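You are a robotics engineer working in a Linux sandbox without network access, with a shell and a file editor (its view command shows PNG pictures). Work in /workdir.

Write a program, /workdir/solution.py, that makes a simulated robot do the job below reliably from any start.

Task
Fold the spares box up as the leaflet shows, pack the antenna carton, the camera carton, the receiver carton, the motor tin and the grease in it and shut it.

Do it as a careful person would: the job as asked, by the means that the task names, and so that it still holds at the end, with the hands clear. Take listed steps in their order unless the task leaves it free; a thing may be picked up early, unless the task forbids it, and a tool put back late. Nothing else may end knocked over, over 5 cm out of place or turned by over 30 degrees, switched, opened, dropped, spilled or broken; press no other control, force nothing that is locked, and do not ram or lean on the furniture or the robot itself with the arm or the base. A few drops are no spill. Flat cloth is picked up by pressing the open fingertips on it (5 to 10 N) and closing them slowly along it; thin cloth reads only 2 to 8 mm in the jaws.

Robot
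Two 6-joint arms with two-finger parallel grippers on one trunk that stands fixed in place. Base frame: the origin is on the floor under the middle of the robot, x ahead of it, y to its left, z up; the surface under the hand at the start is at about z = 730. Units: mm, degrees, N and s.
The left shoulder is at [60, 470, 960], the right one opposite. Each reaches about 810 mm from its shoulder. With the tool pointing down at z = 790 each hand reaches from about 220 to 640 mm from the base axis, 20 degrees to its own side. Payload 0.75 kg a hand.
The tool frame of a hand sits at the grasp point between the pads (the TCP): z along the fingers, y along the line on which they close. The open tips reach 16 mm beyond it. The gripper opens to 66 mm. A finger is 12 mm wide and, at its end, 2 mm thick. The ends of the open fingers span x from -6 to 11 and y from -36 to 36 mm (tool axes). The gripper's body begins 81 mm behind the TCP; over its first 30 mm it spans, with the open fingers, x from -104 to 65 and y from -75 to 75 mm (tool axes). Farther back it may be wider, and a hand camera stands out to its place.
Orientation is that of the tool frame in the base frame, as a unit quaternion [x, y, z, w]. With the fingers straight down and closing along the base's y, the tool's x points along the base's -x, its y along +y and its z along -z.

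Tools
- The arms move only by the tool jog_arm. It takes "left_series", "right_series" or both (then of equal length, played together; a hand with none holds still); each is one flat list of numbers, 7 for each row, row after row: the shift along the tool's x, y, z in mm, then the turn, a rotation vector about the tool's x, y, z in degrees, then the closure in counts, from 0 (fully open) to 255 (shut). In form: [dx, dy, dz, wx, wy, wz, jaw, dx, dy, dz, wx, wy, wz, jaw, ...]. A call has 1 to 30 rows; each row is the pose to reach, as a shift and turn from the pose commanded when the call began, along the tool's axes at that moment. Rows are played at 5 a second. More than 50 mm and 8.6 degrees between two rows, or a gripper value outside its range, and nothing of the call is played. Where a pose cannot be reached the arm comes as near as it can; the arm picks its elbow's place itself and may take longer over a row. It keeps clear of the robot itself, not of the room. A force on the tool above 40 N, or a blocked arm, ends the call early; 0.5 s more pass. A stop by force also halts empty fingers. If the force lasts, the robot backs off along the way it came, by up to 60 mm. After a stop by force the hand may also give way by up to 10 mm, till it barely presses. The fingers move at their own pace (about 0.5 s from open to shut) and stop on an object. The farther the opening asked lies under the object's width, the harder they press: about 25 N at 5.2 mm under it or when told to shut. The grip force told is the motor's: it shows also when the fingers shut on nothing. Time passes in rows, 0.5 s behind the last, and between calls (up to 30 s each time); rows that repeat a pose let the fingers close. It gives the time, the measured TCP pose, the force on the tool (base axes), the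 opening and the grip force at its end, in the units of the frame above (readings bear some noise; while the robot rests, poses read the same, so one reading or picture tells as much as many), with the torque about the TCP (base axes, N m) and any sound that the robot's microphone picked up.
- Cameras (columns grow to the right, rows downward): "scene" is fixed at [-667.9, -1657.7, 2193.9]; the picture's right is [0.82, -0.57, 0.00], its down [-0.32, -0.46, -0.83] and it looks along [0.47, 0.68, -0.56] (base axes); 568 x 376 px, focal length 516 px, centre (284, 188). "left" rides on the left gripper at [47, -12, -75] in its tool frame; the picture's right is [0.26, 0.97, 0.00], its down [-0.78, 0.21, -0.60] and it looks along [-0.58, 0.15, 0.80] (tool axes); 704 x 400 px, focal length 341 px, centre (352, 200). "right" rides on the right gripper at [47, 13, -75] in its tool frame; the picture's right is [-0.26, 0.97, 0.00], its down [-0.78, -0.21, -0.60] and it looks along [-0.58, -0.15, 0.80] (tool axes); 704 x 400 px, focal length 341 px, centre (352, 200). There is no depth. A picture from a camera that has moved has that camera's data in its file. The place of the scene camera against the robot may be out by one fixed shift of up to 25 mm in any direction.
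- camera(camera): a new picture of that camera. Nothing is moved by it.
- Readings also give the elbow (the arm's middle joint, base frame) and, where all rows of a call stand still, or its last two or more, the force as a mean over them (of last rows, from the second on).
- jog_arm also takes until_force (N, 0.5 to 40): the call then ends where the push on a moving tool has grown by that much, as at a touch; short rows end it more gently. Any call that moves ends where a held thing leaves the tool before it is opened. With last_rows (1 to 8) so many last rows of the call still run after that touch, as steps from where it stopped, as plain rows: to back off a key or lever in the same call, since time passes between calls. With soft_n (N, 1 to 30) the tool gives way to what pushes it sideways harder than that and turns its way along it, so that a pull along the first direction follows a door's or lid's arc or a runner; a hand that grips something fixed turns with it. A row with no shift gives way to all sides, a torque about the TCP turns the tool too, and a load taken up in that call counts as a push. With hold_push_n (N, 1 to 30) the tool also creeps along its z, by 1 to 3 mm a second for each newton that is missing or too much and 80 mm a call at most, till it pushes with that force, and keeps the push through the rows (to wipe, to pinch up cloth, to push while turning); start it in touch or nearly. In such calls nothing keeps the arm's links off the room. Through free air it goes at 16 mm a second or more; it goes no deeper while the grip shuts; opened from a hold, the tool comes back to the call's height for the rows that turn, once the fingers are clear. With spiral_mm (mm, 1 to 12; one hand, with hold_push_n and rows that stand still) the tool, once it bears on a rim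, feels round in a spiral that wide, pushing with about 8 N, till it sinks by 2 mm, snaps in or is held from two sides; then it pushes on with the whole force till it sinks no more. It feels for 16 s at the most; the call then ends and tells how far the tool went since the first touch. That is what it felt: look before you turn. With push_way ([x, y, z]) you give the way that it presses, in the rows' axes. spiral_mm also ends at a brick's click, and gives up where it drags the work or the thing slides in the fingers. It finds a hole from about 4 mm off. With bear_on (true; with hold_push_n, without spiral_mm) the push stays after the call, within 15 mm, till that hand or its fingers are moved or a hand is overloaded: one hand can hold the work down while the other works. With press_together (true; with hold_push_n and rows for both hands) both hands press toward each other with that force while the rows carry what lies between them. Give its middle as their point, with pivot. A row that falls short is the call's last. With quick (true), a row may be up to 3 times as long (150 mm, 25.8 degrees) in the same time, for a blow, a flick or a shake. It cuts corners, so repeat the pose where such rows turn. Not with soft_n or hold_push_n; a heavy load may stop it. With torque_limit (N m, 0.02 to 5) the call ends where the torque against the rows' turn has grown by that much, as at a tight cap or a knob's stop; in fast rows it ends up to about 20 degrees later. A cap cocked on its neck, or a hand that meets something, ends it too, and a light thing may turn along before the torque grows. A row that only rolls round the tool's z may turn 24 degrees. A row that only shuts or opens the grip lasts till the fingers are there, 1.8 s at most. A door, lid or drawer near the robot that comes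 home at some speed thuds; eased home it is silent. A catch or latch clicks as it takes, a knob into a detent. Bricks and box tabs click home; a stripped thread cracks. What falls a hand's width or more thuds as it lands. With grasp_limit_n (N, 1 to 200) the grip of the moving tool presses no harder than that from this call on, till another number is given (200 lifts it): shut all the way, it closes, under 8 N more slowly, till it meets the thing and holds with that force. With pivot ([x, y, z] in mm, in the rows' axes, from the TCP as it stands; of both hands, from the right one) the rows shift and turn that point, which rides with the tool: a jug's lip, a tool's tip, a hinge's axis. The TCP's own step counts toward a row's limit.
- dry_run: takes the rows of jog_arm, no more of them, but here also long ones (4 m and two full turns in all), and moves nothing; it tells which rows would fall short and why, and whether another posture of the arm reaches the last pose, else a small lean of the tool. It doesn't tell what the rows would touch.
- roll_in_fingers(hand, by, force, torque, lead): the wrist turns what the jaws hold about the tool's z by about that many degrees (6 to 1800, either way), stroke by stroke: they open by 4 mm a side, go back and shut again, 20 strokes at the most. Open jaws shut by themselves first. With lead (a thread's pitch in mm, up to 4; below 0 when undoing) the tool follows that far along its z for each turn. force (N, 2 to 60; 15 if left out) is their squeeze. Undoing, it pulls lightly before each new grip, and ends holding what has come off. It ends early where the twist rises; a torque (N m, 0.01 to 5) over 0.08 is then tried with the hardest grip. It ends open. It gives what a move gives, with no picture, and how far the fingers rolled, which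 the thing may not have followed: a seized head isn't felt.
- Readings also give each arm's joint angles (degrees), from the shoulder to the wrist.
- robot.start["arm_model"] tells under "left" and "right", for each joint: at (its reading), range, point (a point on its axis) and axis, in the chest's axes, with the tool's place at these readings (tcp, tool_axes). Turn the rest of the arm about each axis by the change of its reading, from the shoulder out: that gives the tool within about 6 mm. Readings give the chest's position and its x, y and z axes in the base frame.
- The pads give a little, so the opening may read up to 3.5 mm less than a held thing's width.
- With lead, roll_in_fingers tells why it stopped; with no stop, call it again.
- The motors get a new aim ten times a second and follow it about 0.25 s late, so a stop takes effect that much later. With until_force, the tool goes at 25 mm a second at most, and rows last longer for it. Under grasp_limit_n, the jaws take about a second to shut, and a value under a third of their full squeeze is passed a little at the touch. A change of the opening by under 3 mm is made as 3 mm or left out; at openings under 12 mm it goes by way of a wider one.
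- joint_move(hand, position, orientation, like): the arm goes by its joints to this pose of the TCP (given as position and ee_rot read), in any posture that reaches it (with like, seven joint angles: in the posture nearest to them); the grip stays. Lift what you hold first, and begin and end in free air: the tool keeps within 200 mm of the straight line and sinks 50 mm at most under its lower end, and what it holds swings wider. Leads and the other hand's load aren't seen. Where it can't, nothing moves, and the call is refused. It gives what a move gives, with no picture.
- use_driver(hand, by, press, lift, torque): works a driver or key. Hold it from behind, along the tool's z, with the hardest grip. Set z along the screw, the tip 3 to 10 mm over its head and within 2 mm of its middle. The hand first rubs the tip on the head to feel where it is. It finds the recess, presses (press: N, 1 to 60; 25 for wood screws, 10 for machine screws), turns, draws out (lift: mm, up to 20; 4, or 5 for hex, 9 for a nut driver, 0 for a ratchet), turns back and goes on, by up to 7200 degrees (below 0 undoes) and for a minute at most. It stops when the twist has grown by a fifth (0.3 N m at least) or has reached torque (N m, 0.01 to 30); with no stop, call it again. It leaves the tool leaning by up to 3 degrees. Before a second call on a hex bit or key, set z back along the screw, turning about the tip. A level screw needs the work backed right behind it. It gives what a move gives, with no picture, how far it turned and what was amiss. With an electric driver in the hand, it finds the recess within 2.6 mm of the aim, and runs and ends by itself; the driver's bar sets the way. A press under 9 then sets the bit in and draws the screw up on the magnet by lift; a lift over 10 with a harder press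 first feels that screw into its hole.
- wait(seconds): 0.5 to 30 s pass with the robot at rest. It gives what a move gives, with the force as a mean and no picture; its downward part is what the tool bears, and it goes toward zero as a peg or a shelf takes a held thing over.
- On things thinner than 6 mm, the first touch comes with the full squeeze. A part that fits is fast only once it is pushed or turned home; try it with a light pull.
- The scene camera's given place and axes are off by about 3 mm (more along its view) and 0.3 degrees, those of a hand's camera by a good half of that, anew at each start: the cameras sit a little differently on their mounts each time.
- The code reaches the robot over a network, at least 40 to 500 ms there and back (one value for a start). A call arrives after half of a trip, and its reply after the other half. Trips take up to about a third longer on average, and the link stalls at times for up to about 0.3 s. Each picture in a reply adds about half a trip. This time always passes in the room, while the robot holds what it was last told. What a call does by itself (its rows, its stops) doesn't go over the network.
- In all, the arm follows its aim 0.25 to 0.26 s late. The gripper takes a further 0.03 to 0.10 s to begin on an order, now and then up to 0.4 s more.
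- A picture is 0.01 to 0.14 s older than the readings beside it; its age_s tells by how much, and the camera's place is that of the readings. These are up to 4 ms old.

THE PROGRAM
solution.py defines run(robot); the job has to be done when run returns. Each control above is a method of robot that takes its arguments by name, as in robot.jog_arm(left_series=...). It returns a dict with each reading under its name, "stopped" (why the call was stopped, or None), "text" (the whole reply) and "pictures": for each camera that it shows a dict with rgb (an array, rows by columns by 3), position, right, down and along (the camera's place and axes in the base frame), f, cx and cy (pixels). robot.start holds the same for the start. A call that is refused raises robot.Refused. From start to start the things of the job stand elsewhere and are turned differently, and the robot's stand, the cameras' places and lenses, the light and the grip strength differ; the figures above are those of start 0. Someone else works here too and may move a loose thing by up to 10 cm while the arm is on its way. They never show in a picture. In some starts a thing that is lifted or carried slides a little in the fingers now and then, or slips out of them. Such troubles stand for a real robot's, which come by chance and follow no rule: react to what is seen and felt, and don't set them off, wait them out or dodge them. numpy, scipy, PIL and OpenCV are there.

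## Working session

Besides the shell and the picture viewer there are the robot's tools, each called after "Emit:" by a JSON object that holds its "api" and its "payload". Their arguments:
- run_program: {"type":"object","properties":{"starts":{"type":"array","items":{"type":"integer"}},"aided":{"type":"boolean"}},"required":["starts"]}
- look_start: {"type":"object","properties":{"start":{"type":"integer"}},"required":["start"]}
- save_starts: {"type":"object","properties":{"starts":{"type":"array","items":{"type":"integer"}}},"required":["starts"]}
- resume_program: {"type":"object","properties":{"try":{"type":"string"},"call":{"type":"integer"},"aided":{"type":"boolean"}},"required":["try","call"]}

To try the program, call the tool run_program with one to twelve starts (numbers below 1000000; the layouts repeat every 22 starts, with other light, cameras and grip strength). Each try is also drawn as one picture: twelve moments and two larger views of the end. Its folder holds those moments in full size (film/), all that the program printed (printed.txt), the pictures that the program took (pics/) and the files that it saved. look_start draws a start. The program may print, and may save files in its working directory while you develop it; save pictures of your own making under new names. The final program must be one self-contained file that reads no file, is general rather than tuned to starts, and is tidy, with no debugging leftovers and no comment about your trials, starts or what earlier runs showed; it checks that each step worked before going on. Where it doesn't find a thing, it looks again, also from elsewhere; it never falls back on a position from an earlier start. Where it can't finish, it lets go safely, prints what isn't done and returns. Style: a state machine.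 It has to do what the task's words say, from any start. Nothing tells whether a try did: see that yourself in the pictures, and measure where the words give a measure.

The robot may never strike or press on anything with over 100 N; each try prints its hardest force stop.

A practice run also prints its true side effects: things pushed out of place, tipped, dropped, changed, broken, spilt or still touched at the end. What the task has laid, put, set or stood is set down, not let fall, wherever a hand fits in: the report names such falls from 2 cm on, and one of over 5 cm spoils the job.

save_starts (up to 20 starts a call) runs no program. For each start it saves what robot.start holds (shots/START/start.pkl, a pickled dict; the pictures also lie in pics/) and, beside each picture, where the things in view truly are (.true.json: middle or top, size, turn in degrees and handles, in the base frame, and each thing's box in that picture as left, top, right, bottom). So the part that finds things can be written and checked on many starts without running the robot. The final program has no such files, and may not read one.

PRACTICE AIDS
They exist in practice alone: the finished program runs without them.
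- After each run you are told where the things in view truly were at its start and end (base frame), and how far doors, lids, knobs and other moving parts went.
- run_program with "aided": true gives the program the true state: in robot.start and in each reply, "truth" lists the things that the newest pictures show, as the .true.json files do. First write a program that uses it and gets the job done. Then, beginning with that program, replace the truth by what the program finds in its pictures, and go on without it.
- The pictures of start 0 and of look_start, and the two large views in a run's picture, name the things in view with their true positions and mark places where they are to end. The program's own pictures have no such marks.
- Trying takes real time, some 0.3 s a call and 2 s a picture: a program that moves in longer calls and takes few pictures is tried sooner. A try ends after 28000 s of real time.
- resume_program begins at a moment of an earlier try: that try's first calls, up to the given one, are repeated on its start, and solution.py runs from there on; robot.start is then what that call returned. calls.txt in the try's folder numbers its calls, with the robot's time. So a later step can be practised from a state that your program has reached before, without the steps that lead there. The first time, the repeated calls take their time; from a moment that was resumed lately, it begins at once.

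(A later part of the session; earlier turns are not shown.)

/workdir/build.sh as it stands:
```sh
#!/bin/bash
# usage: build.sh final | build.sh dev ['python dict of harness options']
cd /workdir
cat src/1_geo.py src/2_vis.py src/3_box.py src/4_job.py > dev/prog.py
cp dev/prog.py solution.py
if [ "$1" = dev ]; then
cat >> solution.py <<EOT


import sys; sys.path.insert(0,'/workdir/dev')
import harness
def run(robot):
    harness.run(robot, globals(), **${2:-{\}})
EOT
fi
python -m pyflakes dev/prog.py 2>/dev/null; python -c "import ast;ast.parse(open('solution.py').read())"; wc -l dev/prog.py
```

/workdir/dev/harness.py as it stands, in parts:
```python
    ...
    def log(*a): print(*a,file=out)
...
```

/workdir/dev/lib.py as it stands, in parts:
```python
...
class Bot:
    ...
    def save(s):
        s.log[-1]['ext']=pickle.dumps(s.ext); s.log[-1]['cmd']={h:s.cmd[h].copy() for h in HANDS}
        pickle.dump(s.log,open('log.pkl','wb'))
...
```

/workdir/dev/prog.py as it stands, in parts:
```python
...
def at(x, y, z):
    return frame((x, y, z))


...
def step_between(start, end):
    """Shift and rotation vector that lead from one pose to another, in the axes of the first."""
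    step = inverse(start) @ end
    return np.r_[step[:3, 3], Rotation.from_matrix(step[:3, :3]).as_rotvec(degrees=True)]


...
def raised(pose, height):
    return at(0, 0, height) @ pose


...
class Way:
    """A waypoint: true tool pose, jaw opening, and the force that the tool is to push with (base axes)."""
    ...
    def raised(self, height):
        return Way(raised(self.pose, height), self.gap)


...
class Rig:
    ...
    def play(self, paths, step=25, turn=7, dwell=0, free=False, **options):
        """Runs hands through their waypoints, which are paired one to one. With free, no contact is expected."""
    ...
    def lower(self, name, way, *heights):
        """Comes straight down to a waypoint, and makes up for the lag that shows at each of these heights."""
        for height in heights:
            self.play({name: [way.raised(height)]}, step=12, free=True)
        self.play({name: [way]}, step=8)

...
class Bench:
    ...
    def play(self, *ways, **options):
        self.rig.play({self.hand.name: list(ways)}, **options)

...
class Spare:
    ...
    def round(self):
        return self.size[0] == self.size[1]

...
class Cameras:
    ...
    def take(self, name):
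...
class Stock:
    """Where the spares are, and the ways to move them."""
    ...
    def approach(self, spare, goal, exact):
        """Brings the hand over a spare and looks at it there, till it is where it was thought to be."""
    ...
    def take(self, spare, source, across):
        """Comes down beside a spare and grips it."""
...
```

```bash
cd /workdir; cat src/2_vis.py
```

```text
# ---------------------------------------------------------------------------------------------------- the card

CARD = 3.0
SIDE_V, EAR_U, WING_V, WING_U = 86.0, 58.0, 80.5, 174.0
FRONT_U, BACK_U, LID_U, FLAP_U = 61.5, 62.0, 107.3, 220.0
WALL, WALL_TOP = 45.0, 7.6


def card_panels():
    """For each panel: its parent, a point and the direction of its crease, and its outline on the flat card."""
    def strip(u0, u1, v):
        return [(u0, -v), (u1, -v), (u1, v), (u0, v)]

    panels = {
        "base": (None, (0, 0), (1, 0), strip(-FRONT_U, BACK_U, 86.5)),
        "front wall": ("base", (-FRONT_U, 0), (0, 1), strip(-106.5, -FRONT_U, 87.5)),
        "wall top": ("front wall", (-106.5, 0), (0, 1), strip(-114.1, -106.5, 84.3)),
        "inner wall": ("wall top", (-114.1, 0), (0, 1), strip(-158.4, -114.1, 83)),
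        "back wall": ("base", (BACK_U, 0), (0, -1), strip(BACK_U, LID_U, 87.4)),
        "lid": ("back wall", (LID_U, 0), (0, -1), strip(LID_U, FLAP_U, 83.2)),
        "flap": ("lid", (FLAP_U, 0), (0, -1), [(FLAP_U, -77.6), (256.8, -65.8), (256.8, 65.8), (FLAP_U, 77.6)])}
    for name, s in SIGN.items():
        for part, parent, point, axis, outline in (
                ("side", "base", (0, s * SIDE_V), (s, 0), [(-59.6, 86), (59.6, 86), (59.6, 132), (-59.6, 132)]),
                ("front ear", name + " side", (-EAR_U, 0), (0, 1),
                 [(-118.5, 89.8), (-58, 89.8), (-58, 130.1), (-98.5, 130.1), (-118.5, 120.1)]),
                ("back ear", name + " side", (EAR_U, 0), (0, -1),
                 [(58, 89.8), (110.3, 89.8), (110.3, 120.1), (90.3, 130.1), (58, 130.1)]),
                ("wing", "lid", (0, s * WING_V), (s, 0), [(213.7, 82), (198.8, 119.5), (154, 119.5), (138.6, 112),
                                                          (125.4, 102.4), (116.7, 93.8), (112.3, 87.3), (110.6, 82)]),
                ("tab", "inner wall", (0, 0), (0, 1), [(-161, 30), (-158.4, 30), (-158.4, 63), (-161, 63)])):
            panels[f"{name} {part}"] = (parent, point, axis, [(u, s * v) for u, v in outline])
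    return panels


class Card:
    """The hinged model of the card, with sample points along all its edges."""

    def __init__(self):
        self.panels = card_panels()
        self.corners, samples = [], []
        for index, (*_, outline) in enumerate(self.panels.values()):
            outline = np.array(outline, float)
            self.corners.append(np.array([(*point, z) for point in outline for z in (0, CARD)]))
            for a, b in zip(outline, np.roll(outline, -1, 0)):
                length = np.linalg.norm(b - a)
                count = int(length / 4)
                samples += [(index, *(a + (b - a) * (k + 0.5) / count), z, *(b - a) / length, 0)
                            for k in range(count) for z in (0, CARD)]
        samples = np.array(samples)
        self.owner, self.points, self.tangents = samples[:, 0].astype(int), samples[:, 1:4], samples[:, 4:]

    def frames(self, pose, angles):
        frames = {None: pose}
        for name, (parent, point, axis, _) in self.panels.items():
            frames[name] = frames[parent]
            if angles.get(name):
                crease = np.array([*point, CARD / 2])
                frames[name] = frames[parent] @ frame(crease, np.multiply([*axis, 0], angles[name])) @ frame(-crease)
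        return np.array([frames[name] for name in self.panels])

    def solids(self, pose, angles):
        return [apply(panel, corners) for panel, corners in zip(self.frames(pose, angles), self.corners)]

    def samples(self, pose, angles, chosen=slice(None)):
        frames = self.frames(pose, angles)[self.owner[chosen]]
        return (np.einsum("nij,nj->ni", frames[:, :3, :3], self.points[chosen]) + frames[:, :3, 3],
                np.einsum("nij,nj->ni", frames[:, :3, :3], self.tangents[chosen]))


MODEL = Card()
CONTENTS = block((-46, 56), (-74, 74), (CARD, 25))


# ---------------------------------------------------------------------------------------------------- pictures

def fill_hull(mask, points, value):
    cv2.fillConvexPoly(mask, cv2.convexHull(np.round(points * 8).astype(np.int32)), value, shift=3)


class View:
    """What a camera sees from one place, past the solids that block it."""

    def __init__(self, camera, lens, blockers):
        self.camera, self.to_camera = camera, inverse(camera)
        self.focal, self.centre, self.shape = lens
        self.free = cv2.erode(1 - self.silhouette(blockers), np.ones((11, 11), np.uint8))

    def pixels(self, points):
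        seen = apply(self.to_camera, points)
        return self.centre + self.focal * seen[..., :2] / np.maximum(seen[..., 2:], 1.0)

    def silhouette(self, solids):
        mask, near = np.zeros(self.shape, np.uint8), 3.0
        for solid in solids:
            seen = apply(self.to_camera, solid)
            front, behind = seen[seen[:, 2] > near], seen[seen[:, 2] <= near]
            if len(front):
                cuts = [a + (b - a) * (a[2] - near) / (a[2] - b[2]) for b in behind for a in front]
                front = np.vstack([front, *cuts])
                fill_hull(mask, self.centre + self.focal * front[:, :2] / front[:, 2:], 1)
        return mask

    @staticmethod
    def sample(image, pixels, method=cv2.INTER_LINEAR):
        pixels = pixels.astype(np.float32)
        return cv2.remap(image, pixels[..., 0], pixels[..., 1], method, borderValue=0)

    def plan(self, image, centre, half, cell, height):
        """The image redrawn on a level square round this point; rows run along x, columns along y."""
        steps = np.arange(-half, half + 1) * cell
        x, y = np.meshgrid(centre[0] + steps, centre[1] + steps, indexing="ij")
        return self.sample(image, self.pixels(np.stack([x, y, np.full_like(x, height)], -1)))

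    def cast(self, points, height):
        """Where the rays from the camera through these points meet a level plane."""
        eye = self.camera[:3, 3]
        return (eye + (points - eye) * (eye[2] - height) / np.maximum(eye[2] - points[..., 2:], 1e-3))[..., :2]

    def ground(self, pixel, height):
        return self.cast(apply(self.camera, [*(np.subtract(pixel, self.centre) / self.focal), 1]), height)

    def outline(self, pose, angles):
        """The model's samples that lie on its visible silhouette: indices, pixels and outward normals."""
        points, tangents = MODEL.samples(pose, angles)
        pixels = self.pixels(points)
        along = self.pixels(points + tangents) - pixels
        normals = along[:, ::-1] * (1, -1) / (np.linalg.norm(along, axis=1, keepdims=True) + 1e-9)
        across = pixels[:, None] + normals[:, None] * np.array([-4, -2.5, -1.3, 0, 1.3, 2.5, 4])[:, None]
        inside = self.sample(self.silhouette(MODEL.solids(pose, angles)), across, cv2.INTER_NEAREST)
        outward = inside[:, :2].all(1) & ~inside[:, 4:].any(1)
        inward = inside[:, 5:].all(1) & ~inside[:, :3].any(1)
        normals[inward] *= -1
        chosen = np.flatnonzero((outward | inward) & self.sample(self.free, across, cv2.INTER_NEAREST).all(1))
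        return chosen, pixels[chosen], normals[chosen]

    def slopes(self, pose, angles, loose, outline):
        """How far the outline moves outward for each shift and turn of the box and for each loose crease."""
        chosen, pixels, normals = outline
        nudged = [(pose @ frame(*np.split(step, 2)), angles) for step in np.eye(6) * 0.01]
        nudged += [(pose, {**angles, name: angles[name] + 0.01}) for name in loose]
        return np.array([((self.pixels(MODEL.samples(*state, chosen)[0]) - pixels) * normals).sum(1) / 0.01
                         for state in nudged]).T


class Picture(View):
    """A view with its image, split into brightness and two colour ratios that shading does not change."""

    def __init__(self, camera, lens, blockers, rgb, white):
        super().__init__(camera, lens, blockers)
        logs = np.log(cv2.GaussianBlur(rgb.astype(np.float32), (0, 0), 0.7) + 4)
        self.light = logs.mean(2)
        warm, green = logs[..., 0] - logs[..., 2], logs[..., 1] - (logs[..., 0] + logs[..., 2]) / 2
        if white is None:
            lit = (self.free > 0) & (self.light > np.log(35))
            white = np.percentile(warm[lit], 20) + 0.01, np.median(green[lit & (warm < np.percentile(warm[lit], 30))])
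        self.white, self.warm, self.green = white, warm - white[0], green - white[1]
        self.usable = self.free * ((self.warm < 1.0) & (self.warm > -0.3) & (np.abs(self.green - 0.02) < 0.16))
        self.card = (np.clip((self.warm - 0.2) / 0.1, -1, 1) * self.usable).astype(np.float32)

    def edges(self, pixels, normals, radius):
        """Distance along each normal to the card's edge, NaN where none shows."""
        pitch = max(0.5, radius / 16)
        width = max(3, round(3 / pitch))
        half = int(radius / pitch) + width + 1
        steps = np.arange(-half, half + 1) * pitch
        across = pixels[:, None] + normals[:, None] * steps[:, None]
        warm = np.cumsum(np.pad(np.clip(self.sample(self.warm, across), -0.1, 0.5), ((0, 0), (1, 0))), 1)
        bad = np.cumsum(np.pad(self.sample(self.usable, across, cv2.INTER_NEAREST) == 0, ((0, 0), (1, 0))), 1)
        i = np.arange(width, len(steps) - width)
        inner, outer = (warm[:, i] - warm[:, i - width]) / width, (warm[:, i + width + 1] - warm[:, i + 1]) / width
        drop = inner - outer
        valid = (bad[:, i + width + 1] == bad[:, i - width]) & (inner > 0.17) & (outer < 0.27) & (drop > 0.13)
        before, peak, after = drop[:, :-2], drop[:, 1:-1], drop[:, 2:]
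        valid, offsets = valid[:, 1:-1] & (peak >= before) & (peak >= after), steps[i[1:-1]]
        best = np.arange(len(pixels)), np.argmax(valid * peak * (1 - 0.35 * (offsets / offsets[-1]) ** 2), 1)
        vertex = 0.5 * (before - after)[best] / np.minimum((before - 2 * peak + after)[best], -1e-4)
        return np.where(valid[best], offsets[best[1]] + pitch * vertex, np.nan)

    def overlap(self, pose, angles):
        """Card pixels less other pixels that the model covers."""
        return float(np.sum(self.card * self.silhouette(MODEL.solids(pose, angles))))

    def agreement(self, pose, angles):
        """The share of the model's silhouette, and of the card next to it, on which model and picture agree."""
        shape = self.silhouette(MODEL.solids(pose, angles))
        near = cv2.dilate(shape, np.ones((41, 41), np.uint8))
        contents = self.silhouette([apply(pose, CONTENTS)] if angles["front wall"] > 80 > angles["back wall"] else [])
        card, other = self.card > 0.5, (self.card < -0.5) & (contents == 0)
        return np.sum(card * shape) / max(np.sum(card * near) + np.sum(other * shape), 1)

    def match(self, evidence, solids, around, reach, cell, height, yaws):
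        """The place and yaw near a point at which the solids' silhouette covers the most evidence."""
        shadows = [[self.cast(apply(on_table(*around, yaw), solid), height) - around for solid in solids] for yaw in yaws]
        size = int(max(np.abs(part).max() for shadow in shadows for part in shadow) / cell) + 2
        slide = int(reach / cell)
        plan = self.plan(evidence, around, size + slide, cell, height)
        best = -np.inf, None
        for yaw, shadow in zip(yaws, shadows):
            template = np.zeros((2 * size + 1,) * 2, np.float32)
            for part in shadow:
                fill_hull(template, part[:, ::-1] / cell + size, 1.0)
            _, score, _, (column, row) = cv2.minMaxLoc(cv2.matchTemplate(plan, template, cv2.TM_CCORR))
            if score > best[0]:
                best = score, on_table(*(np.subtract((row, column), slide) * cell + around), yaw)
        return best[1]


# --------------------------------------------------------------------------------------------- finding the box

Fit = namedtuple("Fit", "pose angles information found share")
Measured = namedtuple("Measured", "trust pose angles picture")
CALIBRATED, UNCALIBRATED = (30, 30, 1.0, 0.25, 0.25, 10), (40, 40, 15, 4, 4, 10)


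def align(picture, pose, angles, loose, spread, radii=(24, 12, 6, 3, 3)):
    """Fits the box's pose and its loose creases to the card's edges in a picture."""
    prior = 1 / np.r_[spread, np.full(len(loose), 5.0)] ** 2
    change = np.zeros(len(prior))
    fit = Fit(pose, angles, np.zeros((6, 6)), 0, 0.0)
    for radius in radii:
        outline = picture.outline(fit.pose, fit.angles)
        if len(outline[0]) < 30:
            return fit._replace(found=0, share=0.0)
        offsets = picture.edges(*outline[1:], radius)
        seen = ~np.isnan(offsets)
        slopes, offsets = picture.slopes(fit.pose, fit.angles, loose, outline)[seen], offsets[seen]
        step = np.zeros(len(prior))
        for shrink in (4, 6, 8, 10):
            scale = max(0.6, radius / shrink)
            weighted = slopes.T * 0.25 / (scale ** 2 + (offsets - slopes @ step) ** 2)
            step = np.linalg.solve(weighted @ slopes + np.diag(prior), weighted @ offsets - prior * change)
        change += step
        found = int(np.sum(np.abs(offsets - slopes @ step) < 1.5))
        fit = Fit(fit.pose @ frame(step[:3], step[3:6]),
                  {**fit.angles, **{name: fit.angles[name] + d for name, d in zip(loose, step[6:])}},
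                  (weighted @ slopes)[:6, :6], found, found / len(seen))
    return fit


def search(picture, angles, yaws):
    """The rough pose of the box, wherever it is in the picture."""
    solids = MODEL.solids(np.eye(4), angles)
    pose = picture.match(picture.card, solids, picture.ground(picture.centre, TABLE), 260, 5.0, TABLE, yaws)
    return picture.match(picture.card, solids, pose[:2, 3], 20, 3.0, TABLE, yaw_of(pose) + np.arange(-8, 9, 2))


def measure(picture, pose, guesses, moved):
    """The best fit from several guesses of the crease angles, and its trust; the moved creases are searched widely."""
    def scan(place, angles):
        for name in moved:
            tries = [{**angles, name: angles[name] + d} for d in range(-30, 31, 3)]
            angles = max(tries, key=lambda a, now=angles[name]: picture.overlap(place, a) - 6 * abs(a[name] - now))
        return angles

    fits = []
    for angles in guesses:
        loose = [name for name, angle in angles.items() if angle or name in moved]
        place = align(picture, pose, angles, [], CALIBRATED, (30, 16, 8, 4)).pose
        place = on_table(*place[:2, 3], yaw_of(place))
        fits.append(align(picture, place, scan(place, angles), loose, CALIBRATED, (10, 6, 4, 3, 3)))
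    best = max(fits, key=lambda fit: picture.overlap(fit.pose, fit.angles) + 300 * (fit is fits[0]))
    trust = picture.agreement(best.pose, best.angles) * (best.found > 50 and best.share > 0.5)
    return Measured(trust, on_table(*best.pose[:2, 3], yaw_of(best.pose)), best.angles, picture)


Sighting = namedtuple("Sighting", "name joints mount box_in_camera information")


def calibrate(arms, sightings, box):
    """Fits both arms' errors and the flat card's place to all sightings. Returns that place and the worst misfit."""
    count = len(Arm.SPREAD)
    first = dict(zip(arms, (3, 3 + count)))
    values = np.r_[box[:2, 3], yaw_of(box), *(arm.errors for arm in arms.values())]
    prior = np.r_[np.zeros(3), np.tile(Arm.SPREAD, 2) ** -2.0]

    def misfit(sighting, x):
        errors = x[first[sighting.name]:][:count]
        camera = arms[sighting.name].camera(sighting.joints, sighting.mount, errors)
        return step_between(camera @ sighting.box_in_camera, on_table(*x[:3]))

    floor = np.diag([.3, .3, .3, .05, .05, .05]) ** 2
    weights = [s.information @ np.linalg.inv(np.eye(6) + floor @ s.information) for s in sightings]
    for _ in range(3):
        matrix, gradient = np.diag(prior + 1e-6), prior * values
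        for sighting, weight in zip(sightings, weights):
            now, slopes = misfit(sighting, values), np.zeros((6, len(values)))
            for i in (0, 1, 2, *range(first[sighting.name], first[sighting.name] + count)):
                slopes[:, i] = (misfit(sighting, values + 0.01 * (np.arange(len(values)) == i)) - now) / 0.01
            matrix, gradient = matrix + slopes.T @ weight @ slopes, gradient + slopes.T @ weight @ now
        values = values - np.linalg.solve(matrix, gradient)
    for name, arm in arms.items():
        arm.errors = values[first[name]:][:count]
    return on_table(*values[:3]), max(misfit(s, values) @ w @ misfit(s, values) for s, w in zip(sightings, weights))


# ------------------------------------------------------------------------------------------ finding the spares

@dataclass(frozen=True)
class Spare:
    name: str
    size: tuple    # length, width between the jaws, and height
    colour: tuple  # hue in the plane of the two colour ratios, its tolerance, least strength; the tin has none
    hand: str
    slot: tuple    # u and v in the box, where its length runs along u
    behind: tuple = ()  # its neighbours there along u
    beside: tuple = ()  # and along v

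    @property
    def round(self):
        return self.size[0] == self.size[1]

    def solid(self, bottom=0.0):
        length, width, height = self.size
        if self.round:
            return np.array([(*ray(a) * width / 2, z) for a in range(0, 360, 15) for z in (bottom, height)])
        return block((-length / 2, length / 2), (-width / 2, width / 2), (bottom, height))


ANTENNA = Spare("antenna carton", (92, 24, 20), (-22, 11, 0.62), "right", (5, 53))
CAMERA = Spare("camera carton", (38, 46, 21), (186, 32, 0.24), "left", (-25, -42))
RECEIVER = Spare("receiver carton", (56, 34, 18), (95, 32, 0.24), "left", (-16, 11), beside=(ANTENNA, CAMERA))
TIN = Spare("motor tin", (46, 46, 22), None, "right", (25, -42), behind=(CAMERA,))
GREASE = Spare("grease", (36, 36, 20), (21, 7, 0.7), "right", (38, 11), behind=(RECEIVER,), beside=(ANTENNA, TIN))
SPARES = ANTENNA, CAMERA, RECEIVER, TIN, GREASE


def find_coloured(picture, spare, floor):
    """Pose of a carton, or of the jar by its lid, standing this high over the table; None if it is not in full view."""
    hue, tolerance, strength = spare.colour
    off_hue = np.abs((np.degrees(np.arctan2(picture.green, picture.warm)) - hue + 180) % 360 - 180)
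    mask = picture.free * ((np.hypot(picture.warm, picture.green) > strength) & (off_hue < tolerance))
    for operation, size in ((cv2.MORPH_OPEN, 3), (cv2.MORPH_CLOSE, 5)):
        mask = cv2.morphologyEx(mask, operation, np.ones((size, size), np.uint8))
    blobs = sorted(cv2.findContours(mask, cv2.RETR_EXTERNAL, cv2.CHAIN_APPROX_SIMPLE)[0], key=cv2.contourArea)
    solid = spare.solid(spare.size[2] - 7 if spare.round else 0) + (0, 0, floor)
    top = TABLE + floor + spare.size[2]
    for blob in blobs[:-4:-1]:
        if cv2.contourArea(blob) < 120:
            break
        hull = np.zeros(picture.shape, np.uint8)
        cv2.fillConvexPoly(hull, cv2.convexHull(blob), 1)
        evidence = ((2.0 * hull - 1) * picture.free).astype(np.float32)
        pose = on_table(*picture.ground(np.argwhere(hull).mean(0)[::-1], top - spare.size[2] / 3))
        if np.linalg.norm(pose[:3, 3] - picture.camera[:3, 3]) > 2 * (picture.camera[2, 3] - TABLE):
            continue
        for reach, cell, yaws in ((20, 1.5, np.arange(0, 180, 6)), (4, 0.6, np.arange(-5, 6))):
            pose = picture.match(evidence, [solid], pose[:2, 3], reach, cell, top, [0] if spare.round else yaw_of(pose) + yaws)
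        shape = picture.silhouette([apply(pose, solid)])
        area = cv2.contourArea(cv2.convexHull(picture.pixels(apply(pose, solid)).astype(np.float32)))
        if np.sum(shape * picture.free) > 0.88 * area and np.sum(shape & hull) > 0.7 * np.sum((shape | hull) * picture.free):
            return raised(pose, floor)
    return None


def find_tin(picture, spare, floor):
    """Pose of the tin, by its lid: evenly grey, with a dark label whose middle is light with lettering."""
    def mean(image, mask):
        return cv2.filter2D(image, -1, mask.astype(np.float32) / mask.sum())

    top = TABLE + floor + spare.size[2]
    centre, half = picture.ground(picture.centre, top), int(0.8 * (picture.camera[2, 3] - top))
    light = picture.plan(picture.light, centre, half, 1.0, top)
    grey = (picture.free * (np.hypot(picture.warm, picture.green) < 0.3)).astype(np.float32)
    cells = np.moveaxis(np.mgrid[-19:20, -19:20], 0, -1)
    disc = np.linalg.norm(cells, axis=2) <= 19.5
    clean = mean(picture.plan(grey, centre, half, 1.0, top), disc) > 0.9
    best = 0.22, None, None
    for angle in range(0, 180, 9):
        along, across = np.abs(cells @ ray(angle)), cells @ ray(angle + 90)
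        metal, text = disc & (np.abs(across) > 9), (along < 14) & (np.abs(across) < 2.8)
        lid = mean(light, metal)
        border = np.maximum(*(mean(light, (along < 15) & (np.abs(across - side) < 0.9)) for side in (-5.3, 5.3)))
        mottle = np.sqrt(np.maximum(mean(light ** 2, metal) - lid ** 2, 0))
        _, score, _, cell = cv2.minMaxLoc((np.minimum(lid, mean(light, text)) - border - 2 * mottle) * clean)
        if score > best[0]:
            best = score, centre + cell[::-1] - half, (along > 16.5) | (np.abs(across) > 6.8) | text
    _, place, bright = best
    if place is None:
        return None
    likeness = cv2.matchTemplate(picture.plan(picture.light, place, 25, 1.0, top), bright.astype(np.float32),
                                 cv2.TM_CCOEFF_NORMED, mask=disc.astype(np.float32))
    return raised(on_table(*(place + cv2.minMaxLoc(likeness)[3][::-1] - 6)), floor)


def find_spare(picture, spare, floor=0.0):
    return (find_coloured if spare.colour else find_tin)(picture, spare, floor)


def clutter(picture):
    """The pixels that show an edge or a colour, and so anything but smooth, grey table."""
    light = cv2.GaussianBlur(picture.light, (0, 0), 1.0)
    slope = np.hypot(cv2.Sobel(light, cv2.CV_32F, 1, 0), cv2.Sobel(light, cv2.CV_32F, 0, 1)) / 8
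    marked = (slope > 0.028) | (np.hypot(picture.warm, picture.green) > 0.3)
    return cv2.dilate((marked * picture.free).astype(np.uint8), np.ones((5, 5), np.uint8))


def bare_table(pictures, centre, half, cell):
    """A plan of where the pictures show table and nothing else."""
    seen, busy = False, False
    for picture in pictures:
        seen = seen | (picture.plan(picture.free, centre, half, cell, TABLE) > 0)
        busy = busy | (picture.plan(clutter(picture), centre, half, cell, TABLE) > 0)
    return (seen & ~busy).astype(np.uint8)
```

```bash
cd /workdir; python - <<'E'
from PIL import Image
ims=[Image.open(f'runs/068_start19/pics/{n}_left.png').convert('RGB') for n in (576,578,584,562)]
W,H=ims[0].size
m=Image.new('RGB',(2*W,2*H))
for i,im in enumerate(ims): m.paste(im,((i%2)*W,(i//2)*H))
m.save('dev/v.png')
E
```

```text
(no output)
```

View /workdir/dev/v.png

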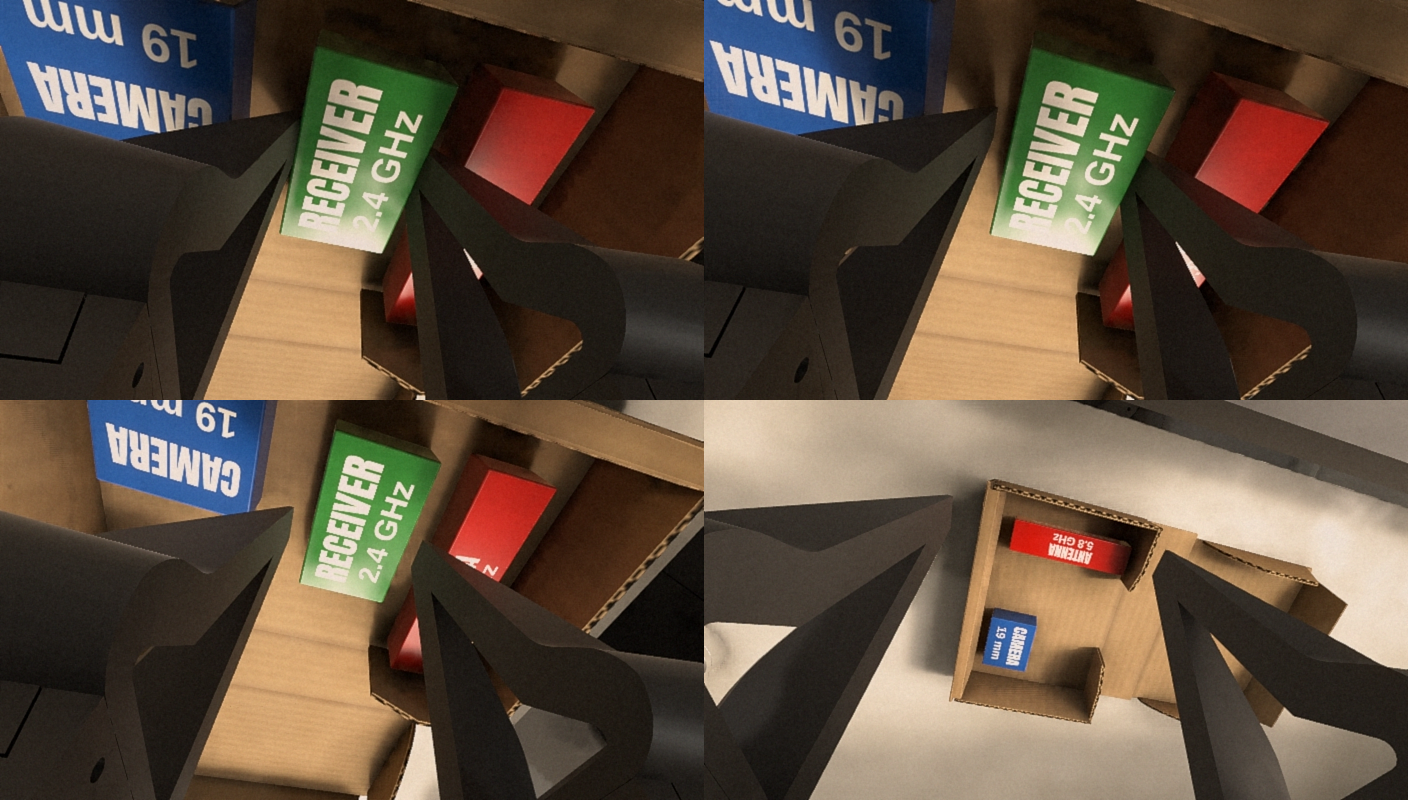

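```bash
cd /workdir; cat dev/harness.py; cat dev/packstats.py; cat tr.sh
```

```text
import sys,os,glob,pickle,time,traceback,io,numpy as np,cv2,enum
from collections import Counter
SHORT={'left side':'LS','right side':'RS','left front ear':'LFE','right front ear':'RFE','left back ear':'LBE','right back ear':'RBE','front wall':'FW','wall top':'WT','inner wall':'IW','back wall':'BW','lid':'LID','lid flap':'FLAP','left lid wing':'LW','right lid wing':'RW'}
MINE={'lid flap':'flap','left lid wing':'left wing','right lid wing':'right wing'}
def fmt(v,n=0): return '['+' '.join(f'{x:.{n}f}' for x in np.ravel(v))+']'
def run(robot,G,until=None,patch=None,pics=True,visits=None,troubles=None):
    out=open('trace.txt','w',buffering=1); T={}; seen={}; S=dict(n=0,t=0,last=robot.start); summary=[]; shots=[]; J=[]
    def log(*a): print(*a,file=out)
    def note(r):
        for t in r.get('truth') or []: T[t['name']]=t
        if 'left_position' in r: S['last']=r; S['t']=r.get('t',S['t'])
    def changes():
        o=''
        for k,t in T.items():
            n=k[11:]
            if n in SHORT:
                if abs(t['now']-seen.get(n,0))>0.9: o+=f' {SHORT[n]}={t["now"]:.0f}'; seen[n]=t['now']
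            elif k=='spares box' or k in [s.name for s in G['SPARES']]:
                v=np.array([*t['centre'],t['yaw'],t.get('tilt',0)])
                if k not in seen or np.abs(v-seen[k]).max()>1.5:
                    if k in seen: o+=f' {k.split()[-1] if k=="spares box" else k.split()[0]}={fmt(t["centre"])}@{t["yaw"]+90*(k=="spares box"):.0f}'+(f'/{t["tilt"]}' if t.get('tilt') else '')
                    seen[k]=v
        return o
    def where():
        f=sys._getframe(); names=[]
        while f:
            if f.f_globals is G and f.f_code.co_name not in('run','step','play','send','call','<genexpr>','<lambda>'): names.append(f.f_code.co_name); 
            f=f.f_back
        return '/'.join(names[::-1][1:][-3:] or names)
    note(robot.start); changes()
    if patch: exec(open(patch).read(),G)
    if visits: G['Job'].VISITS=visits
    if troubles: G['Job'].TROUBLES=troubles
    job=G['Job'](robot) if 'left' in (robot.start.get('pictures') or {}) and robot.start.get('t',0)<0.01 else None
    classes={k:v for k,v in G.items() if isinstance(v,type) and getattr(v,'__module__',None)==G['__name__']}
    class Pk(pickle.Pickler):
        def persistent_id(s,o):
            if o is robot: return ('robot',)
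            if isinstance(o,enum.Enum): return ('enum',type(o).__name__,o.name)
            if isinstance(o,type) and classes.get(o.__name__) is o: return ('class',o.__name__)
            if type(o).__name__=='Spare': return ('spare',o.name)
            if callable(o) and getattr(o,'hook',0): return ('none',)
    class Up(pickle.Unpickler):
        def persistent_load(s,p):
            return {'robot':lambda:robot,'enum':lambda:G[p[1]][p[2]],'class':lambda:G[p[1]],'spare':lambda:[x for x in G['SPARES'] if x.name==p[1]][0],'none':lambda:None}[p[0]]()
    def key(r): return (round(r.get('t',-1),1),*np.round(r['left_position'],0),*np.round(r['right_position'],0))
    ck=[]
    if job is None:
        for fn in sorted(glob.glob('/workdir/runs/*/ckpt.pkl'),reverse=True):
            try: c=[c for c in pickle.load(open(fn,'rb')) if np.abs(np.subtract(c['key'],key(robot.start))).max()<1.1]
            except Exception: continue
            if c: c=c[-1]; job=Up(io.BytesIO(c['job'])).load(); S['n']=c['n']; T.update({**c['T'],**T}); changes(); log('resumed',fn,c['n']); break
        else: print('no checkpoint',key(robot.start)); return
        job.visits.clear(); job.troubles.clear()
        for hand in job.rig.hands.values(): hand.__dict__.setdefault('load',0); hand.__dict__.setdefault('sent_is_known',False)
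        job.folder.__dict__.setdefault('hem_place',None)
        st=job.stock; st.__dict__.setdefault('misses',0)
        if not hasattr(st,'set_in'):
            st.places={s:st.places[s.name] for s in G['SPARES'] if s.name in st.places}; st.astray=None; st.set_in=set(); st.tries=Counter(); job.box.picture=None
    def call(self,control,**a):
        try: r=call0(self,control,**a)
        except G['Trouble'] as e: log('REFUSED',e); raise
        S['n']+=1; note(r); S['cam']=control=='camera'
        if control=='camera': S['shot']=r['pictures'][a['camera']]; return r
        o=f"#{S['n']} {S['t']:.0f}s {where()}"
        for h,hand in self.hands.items():
            if h+'_series' in a or a.get('hand')==h:
                o+=f" |{h[0].upper()} e={fmt(hand.pose[:3,3]-hand.aim.pose[:3,3],1)} F={fmt(r[h+'_wrist_force'])} g={r[h+'_finger_gap']:.1f}"
                J.append((S['n'],h,hand.arm.read_joints(hand.sent),hand.joints.copy(),hand.trend.copy(),hand.drift.copy(),float(np.linalg.norm(hand.aim.force)),where(),hand.arm.solve(hand.aim.pose),bool(r.get('stopped'))))
        if r.get('heard'): o+=' HEARD '+r['heard']
        if r.get('stopped'): o+=' STOPPED '+r['stopped'][:80]
        o+=''.join(' !!'+k[:90] for k in r if 'out of reach' in k or 'short' in k)
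        log(o+changes()); return r
    call0=G['Rig'].call; G['Rig'].call=call
    def take(self,name):
        p=take0(self,name); S['pic']=p
        if pics:
            fn=os.path.abspath(f"im_{S['n']:03d}.png"); cv2.imwrite(fn,S['shot']['rgb'][...,::-1])
            shots.append(dict(n=S['n'],name=name,file=fn,camera=p.camera,lens=(p.focal,p.centre,p.shape),white=p.white,free=np.packbits(p.free),T=dict(T),pose=job.box.pose,guesses=list(job.box.guesses),moved=job.box.moved,where=where(),joints=self.rig.hands[name].joints,mount=self.mounts[name]))
        return p
    take0=G['Cameras'].take; G['Cameras'].take=take
    def truebox():
        t=T['spares box']; return G['on_table'](*t['centre'][:2],t['yaw']+90)
    def measure(*a):
        t0=time.process_time(); f=measure0(*a); o=f"  #{S['n']} fit trust={f.trust:.3f} {time.process_time()-t0:.1f}s"
        if 'spares box' in T:
            d=G['step_between'](truebox(),f.pose); e=f.pose[:2,3]-truebox()[:2,3]; o+=f" err={fmt([*(e-S.get('off',0)),d[5]],1)}"
            if f.trust>0.94: S['off']=e
            for k,s in SHORT.items():
                tr=T.get('spares box '+k,{}).get('now',np.nan); e=f.angles[MINE.get(k,k)]
                if abs(tr-e)>2.5 or MINE.get(k,k) in a[3]: o+=f' {s}:{e:.0f}/{tr:.0f}'
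        else: o+=' '+fmt([*f.pose[:2,3],G['yaw_of'](f.pose)])+''.join(f' {s}:{f.angles[MINE.get(k,k)]:.0f}' for k,s in SHORT.items() if MINE.get(k,k) in a[3])
        log(o); return f
    measure0=G['measure']; G['measure']=measure
    def calibrate(arms,s,box):
        t0=time.process_time(); r=cal0(arms,s,box)
        if 'spares box' in T: S['off']=r[0][:2,3]-truebox()[:2,3]
        log(f"  #{S['n']} calib {s[-1].name} misfit={r[1]:.0f} info={s[-1].information[0,0]:.0f} {time.process_time()-t0:.1f}s"+(f" err={fmt(G['step_between'](truebox(),r[0])[[0,1,5]],1)}" if 'spares box' in T else '')); return r
    cal0=G['calibrate']; G['calibrate']=calibrate
    def spot(self,pic,spare):
        p=spot0(self,pic,spare); t=T.get(spare.name)
        if p is None:
            if 'survey' not in where(): log(f"  #{S['n']} {spare.name} NOT SEEN")
        else: log(f"  #{S['n']} {spare.name} {fmt(p[:3,3])}"+(f" err={fmt(p[:2,3]-t['centre'][:2]-S.get('off',0),1)} {0 if spare.round else (G['yaw_of'](p)-t['yaw']+90+90*(spare.size[0]<spare.size[1]))%180-90:.0f}" if t else ''))
        return p
    spot0=G['Stock'].spot; G['Stock'].spot=spot
    def fhp(self):
        p=fhp0(self); log('  hem place',fmt(p[:2,3])); return p
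    fhp0=G['Folder'].find_hem_place; G['Folder'].find_hem_place=fhp
    def pr(*a): s=' '.join(map(str,a)); log('PRINT',s); summary.append(f"#{S['n']} {s[:150]}")
    G['print']=pr; G['log']=log; G['TRUTH']=T
    class Stop(Exception): pass
    def step(self):
        if until and self.state.name==until: raise Stop
        if not S.get('cam'):
            pass
        b=io.BytesIO(); Pk(b).dump(self); 
        log(f"== {self.state.name} {self.visits[self.state]} at call {S['n']}")
        step0(self)
    def prepared(self,*a,**k):
        return prep0(self,*a,**k)
    step0=G['Job'].step
    def step(self):
        b=io.BytesIO(); Pk(b).dump(self); ck.append(dict(key=key(S['last']),n=S['n'],job=b.getvalue(),T=dict(T)))
        pickle.dump(ck,open('ckpt.pkl','wb')); pickle.dump(shots,open('shots.pkl','wb'))
        log(f"== {self.state.name} {self.visits[self.state]} at call {S['n']}")
        if until and self.state.name==until: raise Stop
        step0(self)
    G['Job'].step=step
    try: job.run()
    except (Stop,SystemExit): pass
    except Exception: s=traceback.format_exc(); log(s); summary.append(s[-700:])
    finally:
        pickle.dump(J,open('joints.pkl','wb'))
        pickle.dump(shots,open('shots.pkl','wb'))
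        summary.append(f"{job.state.name} t={S['t']:.0f} "+' '.join(f'{k.name[:3]}{v}' for k,v in job.visits.items()))
        log('END',summary[-1]); print('\n'.join(summary[-7:]))
import sys,glob,re,pickle,numpy as np
sys.path.insert(0,'/workdir/dev')
from prog import *
np.set_printoptions(precision=1,suppress=True,linewidth=200)
rows={s.name:[] for s in SPARES}
for d in sorted(glob.glob('/workdir/runs/'+sys.argv[1]+'_*')):
    S=pickle.load(open(d+'/shots.pkl','rb'))
    L=open(d+'/trace.txt').read()
    m=re.search(r'== SHUT 0 at call (\d+)',L)
    if not m: continue
    T=[s for s in S if s['n']<=int(m.group(1))][-1]['T']; t=T['spares box']; box=on_table(*t['centre'][:2],t['yaw']+90)
    o=d.split('_')[-1].ljust(8)
    for s in SPARES:
        p=inverse(box)@on_table(*T[s.name]['centre'][:2],T[s.name]['yaw']); e=p[:2,3]-s.slot[:2]; rows[s.name].append(e)
        o+=f' {s.name[:4]} {e[0]:5.1f} {e[1]:5.1f} {0 if s.round else (yaw_of(p)+90+90*(s is CAMERA))%180-90:3.0f}'
    print(o)
for k,v in rows.items(): print(k,np.mean(v,0),np.std(v,0))
#!/bin/bash
# tr.sh [run folder or latest] : compact trace
d=${1:-$(ls -d /workdir/runs/* | tail -1)}; [ -d "$d" ] || d=/workdir/runs/$d
sed 's/prepare\///; s/hem_bench\///' $d/trace.txt | grep -v -E "(go/go|rest/go|let_go/rest|inspect/look) \|[LR] e=[^|]* g=[0-9.]*$" | cut -c1-${W:-175}
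```

```bash
cd /workdir; cat > dev/p_rel.py <<'E'
def move(self, spare, goal, exact):
    name, hand = spare.hand, self.rig.hands[spare.hand]
    path, across = self.approach(spare, goal, exact)
    self.take(spare, path[0], across)
    off_centre = at(*step_between(path[0], hand.pose)[:3] * (1, 0, 1))
    path, shut = [pose @ off_centre for pose in path], across - 12
    self.rig.play({name: [Way(path[1], shut)]}, step=12)
    self.rig.play({name: [Way(pose, shut) for pose in path[2:-1]]}, step=22, turn=8, free=True)
    self.rig.lower(name, Way(raised(path[-1], -0.5), shut), *((54, 40, 27) if exact else (20,)))
    self.cameras.take(name)
    def show():
        log('   ', {k: (np.round(t['centre'],1).tolist(), round(t['yaw'],1)) for k, t in TRUTH.items() if k in ('spares box','antenna carton','camera carton','receiver carton')})
    show()
    for g in (-5, -1.5, 2, 5.5, 9):
        self.rig.play({name: [Way(path[-1], across + g)] * 3}, step=10)
        show()
    raise SystemExit
Stock.move = move
E
./build.sh dev "dict(visits=14,troubles=4, patch='/workdir/dev/p_rel.py')"
```

```text
1807 dev/prog.py
```

Emit:
{"api": "resume_program", "payload": {"try": "067_start19", "call": 500, "aided": true}}

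```text
start 19: the program ran to its end; ended at 1211 s after 21 calls; force stops 0; side effects: none; picture: runs/069_start19/film.png
truly, at the start (base frame, mm): spares box middle [326.0, 54.0, 731.0], turned -91.0 degrees; antenna carton middle [598.0, -90.0, 740.0], turned -66.0 degrees; spares box inside top [328.0, 54.0, 733.0], turned -91.0 degrees; camera carton middle [560.0, 242.0, 740.0], turned 8.0 degrees; receiver carton middle [599.0, 350.0, 739.0], turned -111.0 degrees; motor tin middle [402.0, -124.0, 741.0], turned 3.0 degrees; grease middle [403.0, -221.0, 740.0], turned 28.0 degrees; spares box right side middle [323.0, -55.0, 731.0], turned to 0.0 degrees (shut 90.0, open 0.0); spares box right back ear middle [407.0, -57.0, 731.0], turned to 0.0 degrees (shut 90.0, open 0.0); spares box right front ear middle [237.0, -53.0, 731.0], turned to -0.0 degrees (shut 90.0, open 0.0); spares box left side middle [329.0, 163.0, 731.0], turned to 0.0 degrees (shut 90.0, open 0.0); spares box left front ear middle [242.0, 165.0, 731.0], turned to -0.0 degrees (shut 90.0, open 0.0); spares box left back ear middle [412.0, 161.0, 731.0], turned to 0.0 degrees (shut 90.0, open 0.0); spares box right lid wing middle [490.0, -48.0, 731.0], turned to 0.0 degrees (shut 90.0, open 0.0); spares box front wall middle [242.0, 56.0, 731.0], turned to -0.0 degrees (shut 90.0, open 0.0); spares box back wall middle [410.0, 52.0, 731.0], turned to -0.0 degrees (shut 90.0, open 0.0)
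truly, at the end (base frame, mm): spares box middle [333.0, -33.0, 731.0], turned 1.0 degrees; antenna carton middle [278.0, -29.0, 743.0], turned -89.0 degrees; spares box inside top [333.0, -31.0, 733.0], turned 1.0 degrees; camera carton middle [385.0, -60.0, 743.0], turned -4.0 degrees; receiver carton middle [322.0, -48.0, 742.0], turned -90.0 degrees; motor tin middle [447.0, -318.0, 741.0], turned 3.0 degrees; grease middle [529.0, -340.0, 740.0], turned 28.0 degrees; spares box inner wall middle [333.0, -88.0, 754.0], turned to 85.0 degrees (shut 90.0, open 0.0); spares box front wall middle [333.0, -95.0, 754.0], turned to 89.4 degrees (shut 90.0, open 0.0); spares box wall top middle [333.0, -91.0, 776.0], turned to 94.1 degrees (shut 90.0, open 0.0); spares box left side middle [246.0, -34.0, 754.0], turned to 90.1 degrees (shut 90.0, open 0.0); spares box left back ear middle [271.0, 24.0, 754.0], turned to 91.9 degrees (shut 90.0, open 0.0); spares box back wall middle [331.0, 51.0, 732.0], turned to 0.0 degrees (shut 90.0, open 0.0); spares box right side middle [419.0, -32.0, 754.0], turned to 89.8 degrees (shut 90.0, open 0.0); spares box right back ear middle [393.0, 25.0, 754.0], turned to 92.2 degrees (shut 90.0, open 0.0); spares box lid middle [330.0, 130.0, 732.0], turned to -0.0 degrees (shut 90.0, open 0.0)
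truly, parts that move: spares box right side turns from 90 (shut) to 0 (open) degrees: 0 at the start, 0 to 89.8 on the way, 89.8 at the end; spares box right back ear turns from 90 (shut) to 0 (open) degrees: 0 at the start, 0 to 92.2 on the way, 92.2 at the end; spares box right front ear turns from 90 (shut) to 0 (open) degrees: -0 at the start, -0 to -0 on the way, -0 at the end; spares box left side turns from 90 (shut) to 0 (open) degrees: 0 at the start, 0 to 90.2 on the way, 90.1 at the end; spares box left front ear turns from 90 (shut) to 0 (open) degrees: -0 at the start, -0 to -0 on the way, -0 at the end; spares box left back ear turns from 90 (shut) to 0 (open) degrees: 0 at the start, 0 to 91.9 on the way, 91.9 at the end; spares box right lid wing turns from 90 (shut) to 0 (open) degrees: 0 at the start, 0 to 100.4 on the way, 100.4 at the end; spares box front wall turns from 90 (shut) to 0 (open) degrees: -0 at the start, -0 to 89.4 on the way, 89.4 at the end
PACK t=1210 PAC1
```

```bash
cd /workdir; W=260 ./tr.sh 069_start19 | tail -16
```

```text
#512 1199s pack/move/lower |L e=[-0.1 -0.8 0.6] F=[1 -2 3] g=32.3 receiver=[320 -48 796]@-90
#513 1200s pack/move/lower |L e=[-0.3 0.3 -1.7] F=[1 -2 2] g=32.3 receiver=[319 -47 780]@-90
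#514 1201s pack/move/lower |L e=[0.4 1.3 0.3] F=[1 -2 2] g=32.3 receiver=[320 -46 769]@-90
#515 1203s pack/move/lower |L e=[0.7 1.4 0.0] F=[-5 11 5] g=32.3 box=[332 -32 731]@91 antenna=[278 -28 743]@-89 receiver=[320 -46 742]@-90
    {'spares box': ([332.0, -32.0, 731.0], 1.0), 'antenna carton': ([278.0, -28.0, 743.0], -89.0), 'camera carton': ([372.0, -56.0, 743.0], 0.0), 'receiver carton': ([320.0, -46.0, 742.0], -90.0)}
#517 1205s pack/move |L e=[1.4 0.1 -0.7] F=[4 -6 -1] g=32.8 camera=[372 -57 743]@1
    {'spares box': ([332.0, -33.0, 731.0], 1.0), 'antenna carton': ([279.0, -29.0, 743.0], -89.0), 'camera carton': ([372.0, -57.0, 743.0], 1.0), 'receiver carton': ([321.0, -47.0, 742.0], -90.0)}
#518 1206s pack/move |L e=[1.6 -0.2 -0.7] F=[2 -6 -0] g=32.3
    {'spares box': ([332.0, -33.0, 731.0], 1.0), 'antenna carton': ([279.0, -29.0, 743.0], -89.0), 'camera carton': ([372.0, -57.0, 743.0], 1.0), 'receiver carton': ([321.0, -47.0, 742.0], -90.0)}
#519 1208s pack/move |L e=[1.8 0.1 -0.5] F=[-3 4 -0] g=36.3 camera=[385 -60 743]@-4 receiver=[322 -48 742]@-90
    {'spares box': ([333.0, -33.0, 731.0], 1.0), 'antenna carton': ([279.0, -29.0, 743.0], -89.0), 'camera carton': ([385.0, -60.0, 743.0], -4.0), 'receiver carton': ([322.0, -48.0, 742.0], -90.0)}
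#520 1209s pack/move |L e=[1.6 0.2 -1.7] F=[6 -9 -1] g=39.3
    {'spares box': ([333.0, -33.0, 731.0], 1.0), 'antenna carton': ([279.0, -29.0, 743.0], -89.0), 'camera carton': ([385.0, -60.0, 743.0], -4.0), 'receiver carton': ([322.0, -48.0, 742.0], -90.0)}
#521 1210s pack/move |L e=[1.7 0.3 -1.7] F=[3 -7 -2] g=43.3
    {'spares box': ([333.0, -33.0, 731.0], 1.0), 'antenna carton': ([278.0, -29.0, 743.0], -89.0), 'camera carton': ([385.0, -60.0, 743.0], -4.0), 'receiver carton': ([322.0, -48.0, 742.0], -90.0)}
END PACK t=1210 PAC1
```

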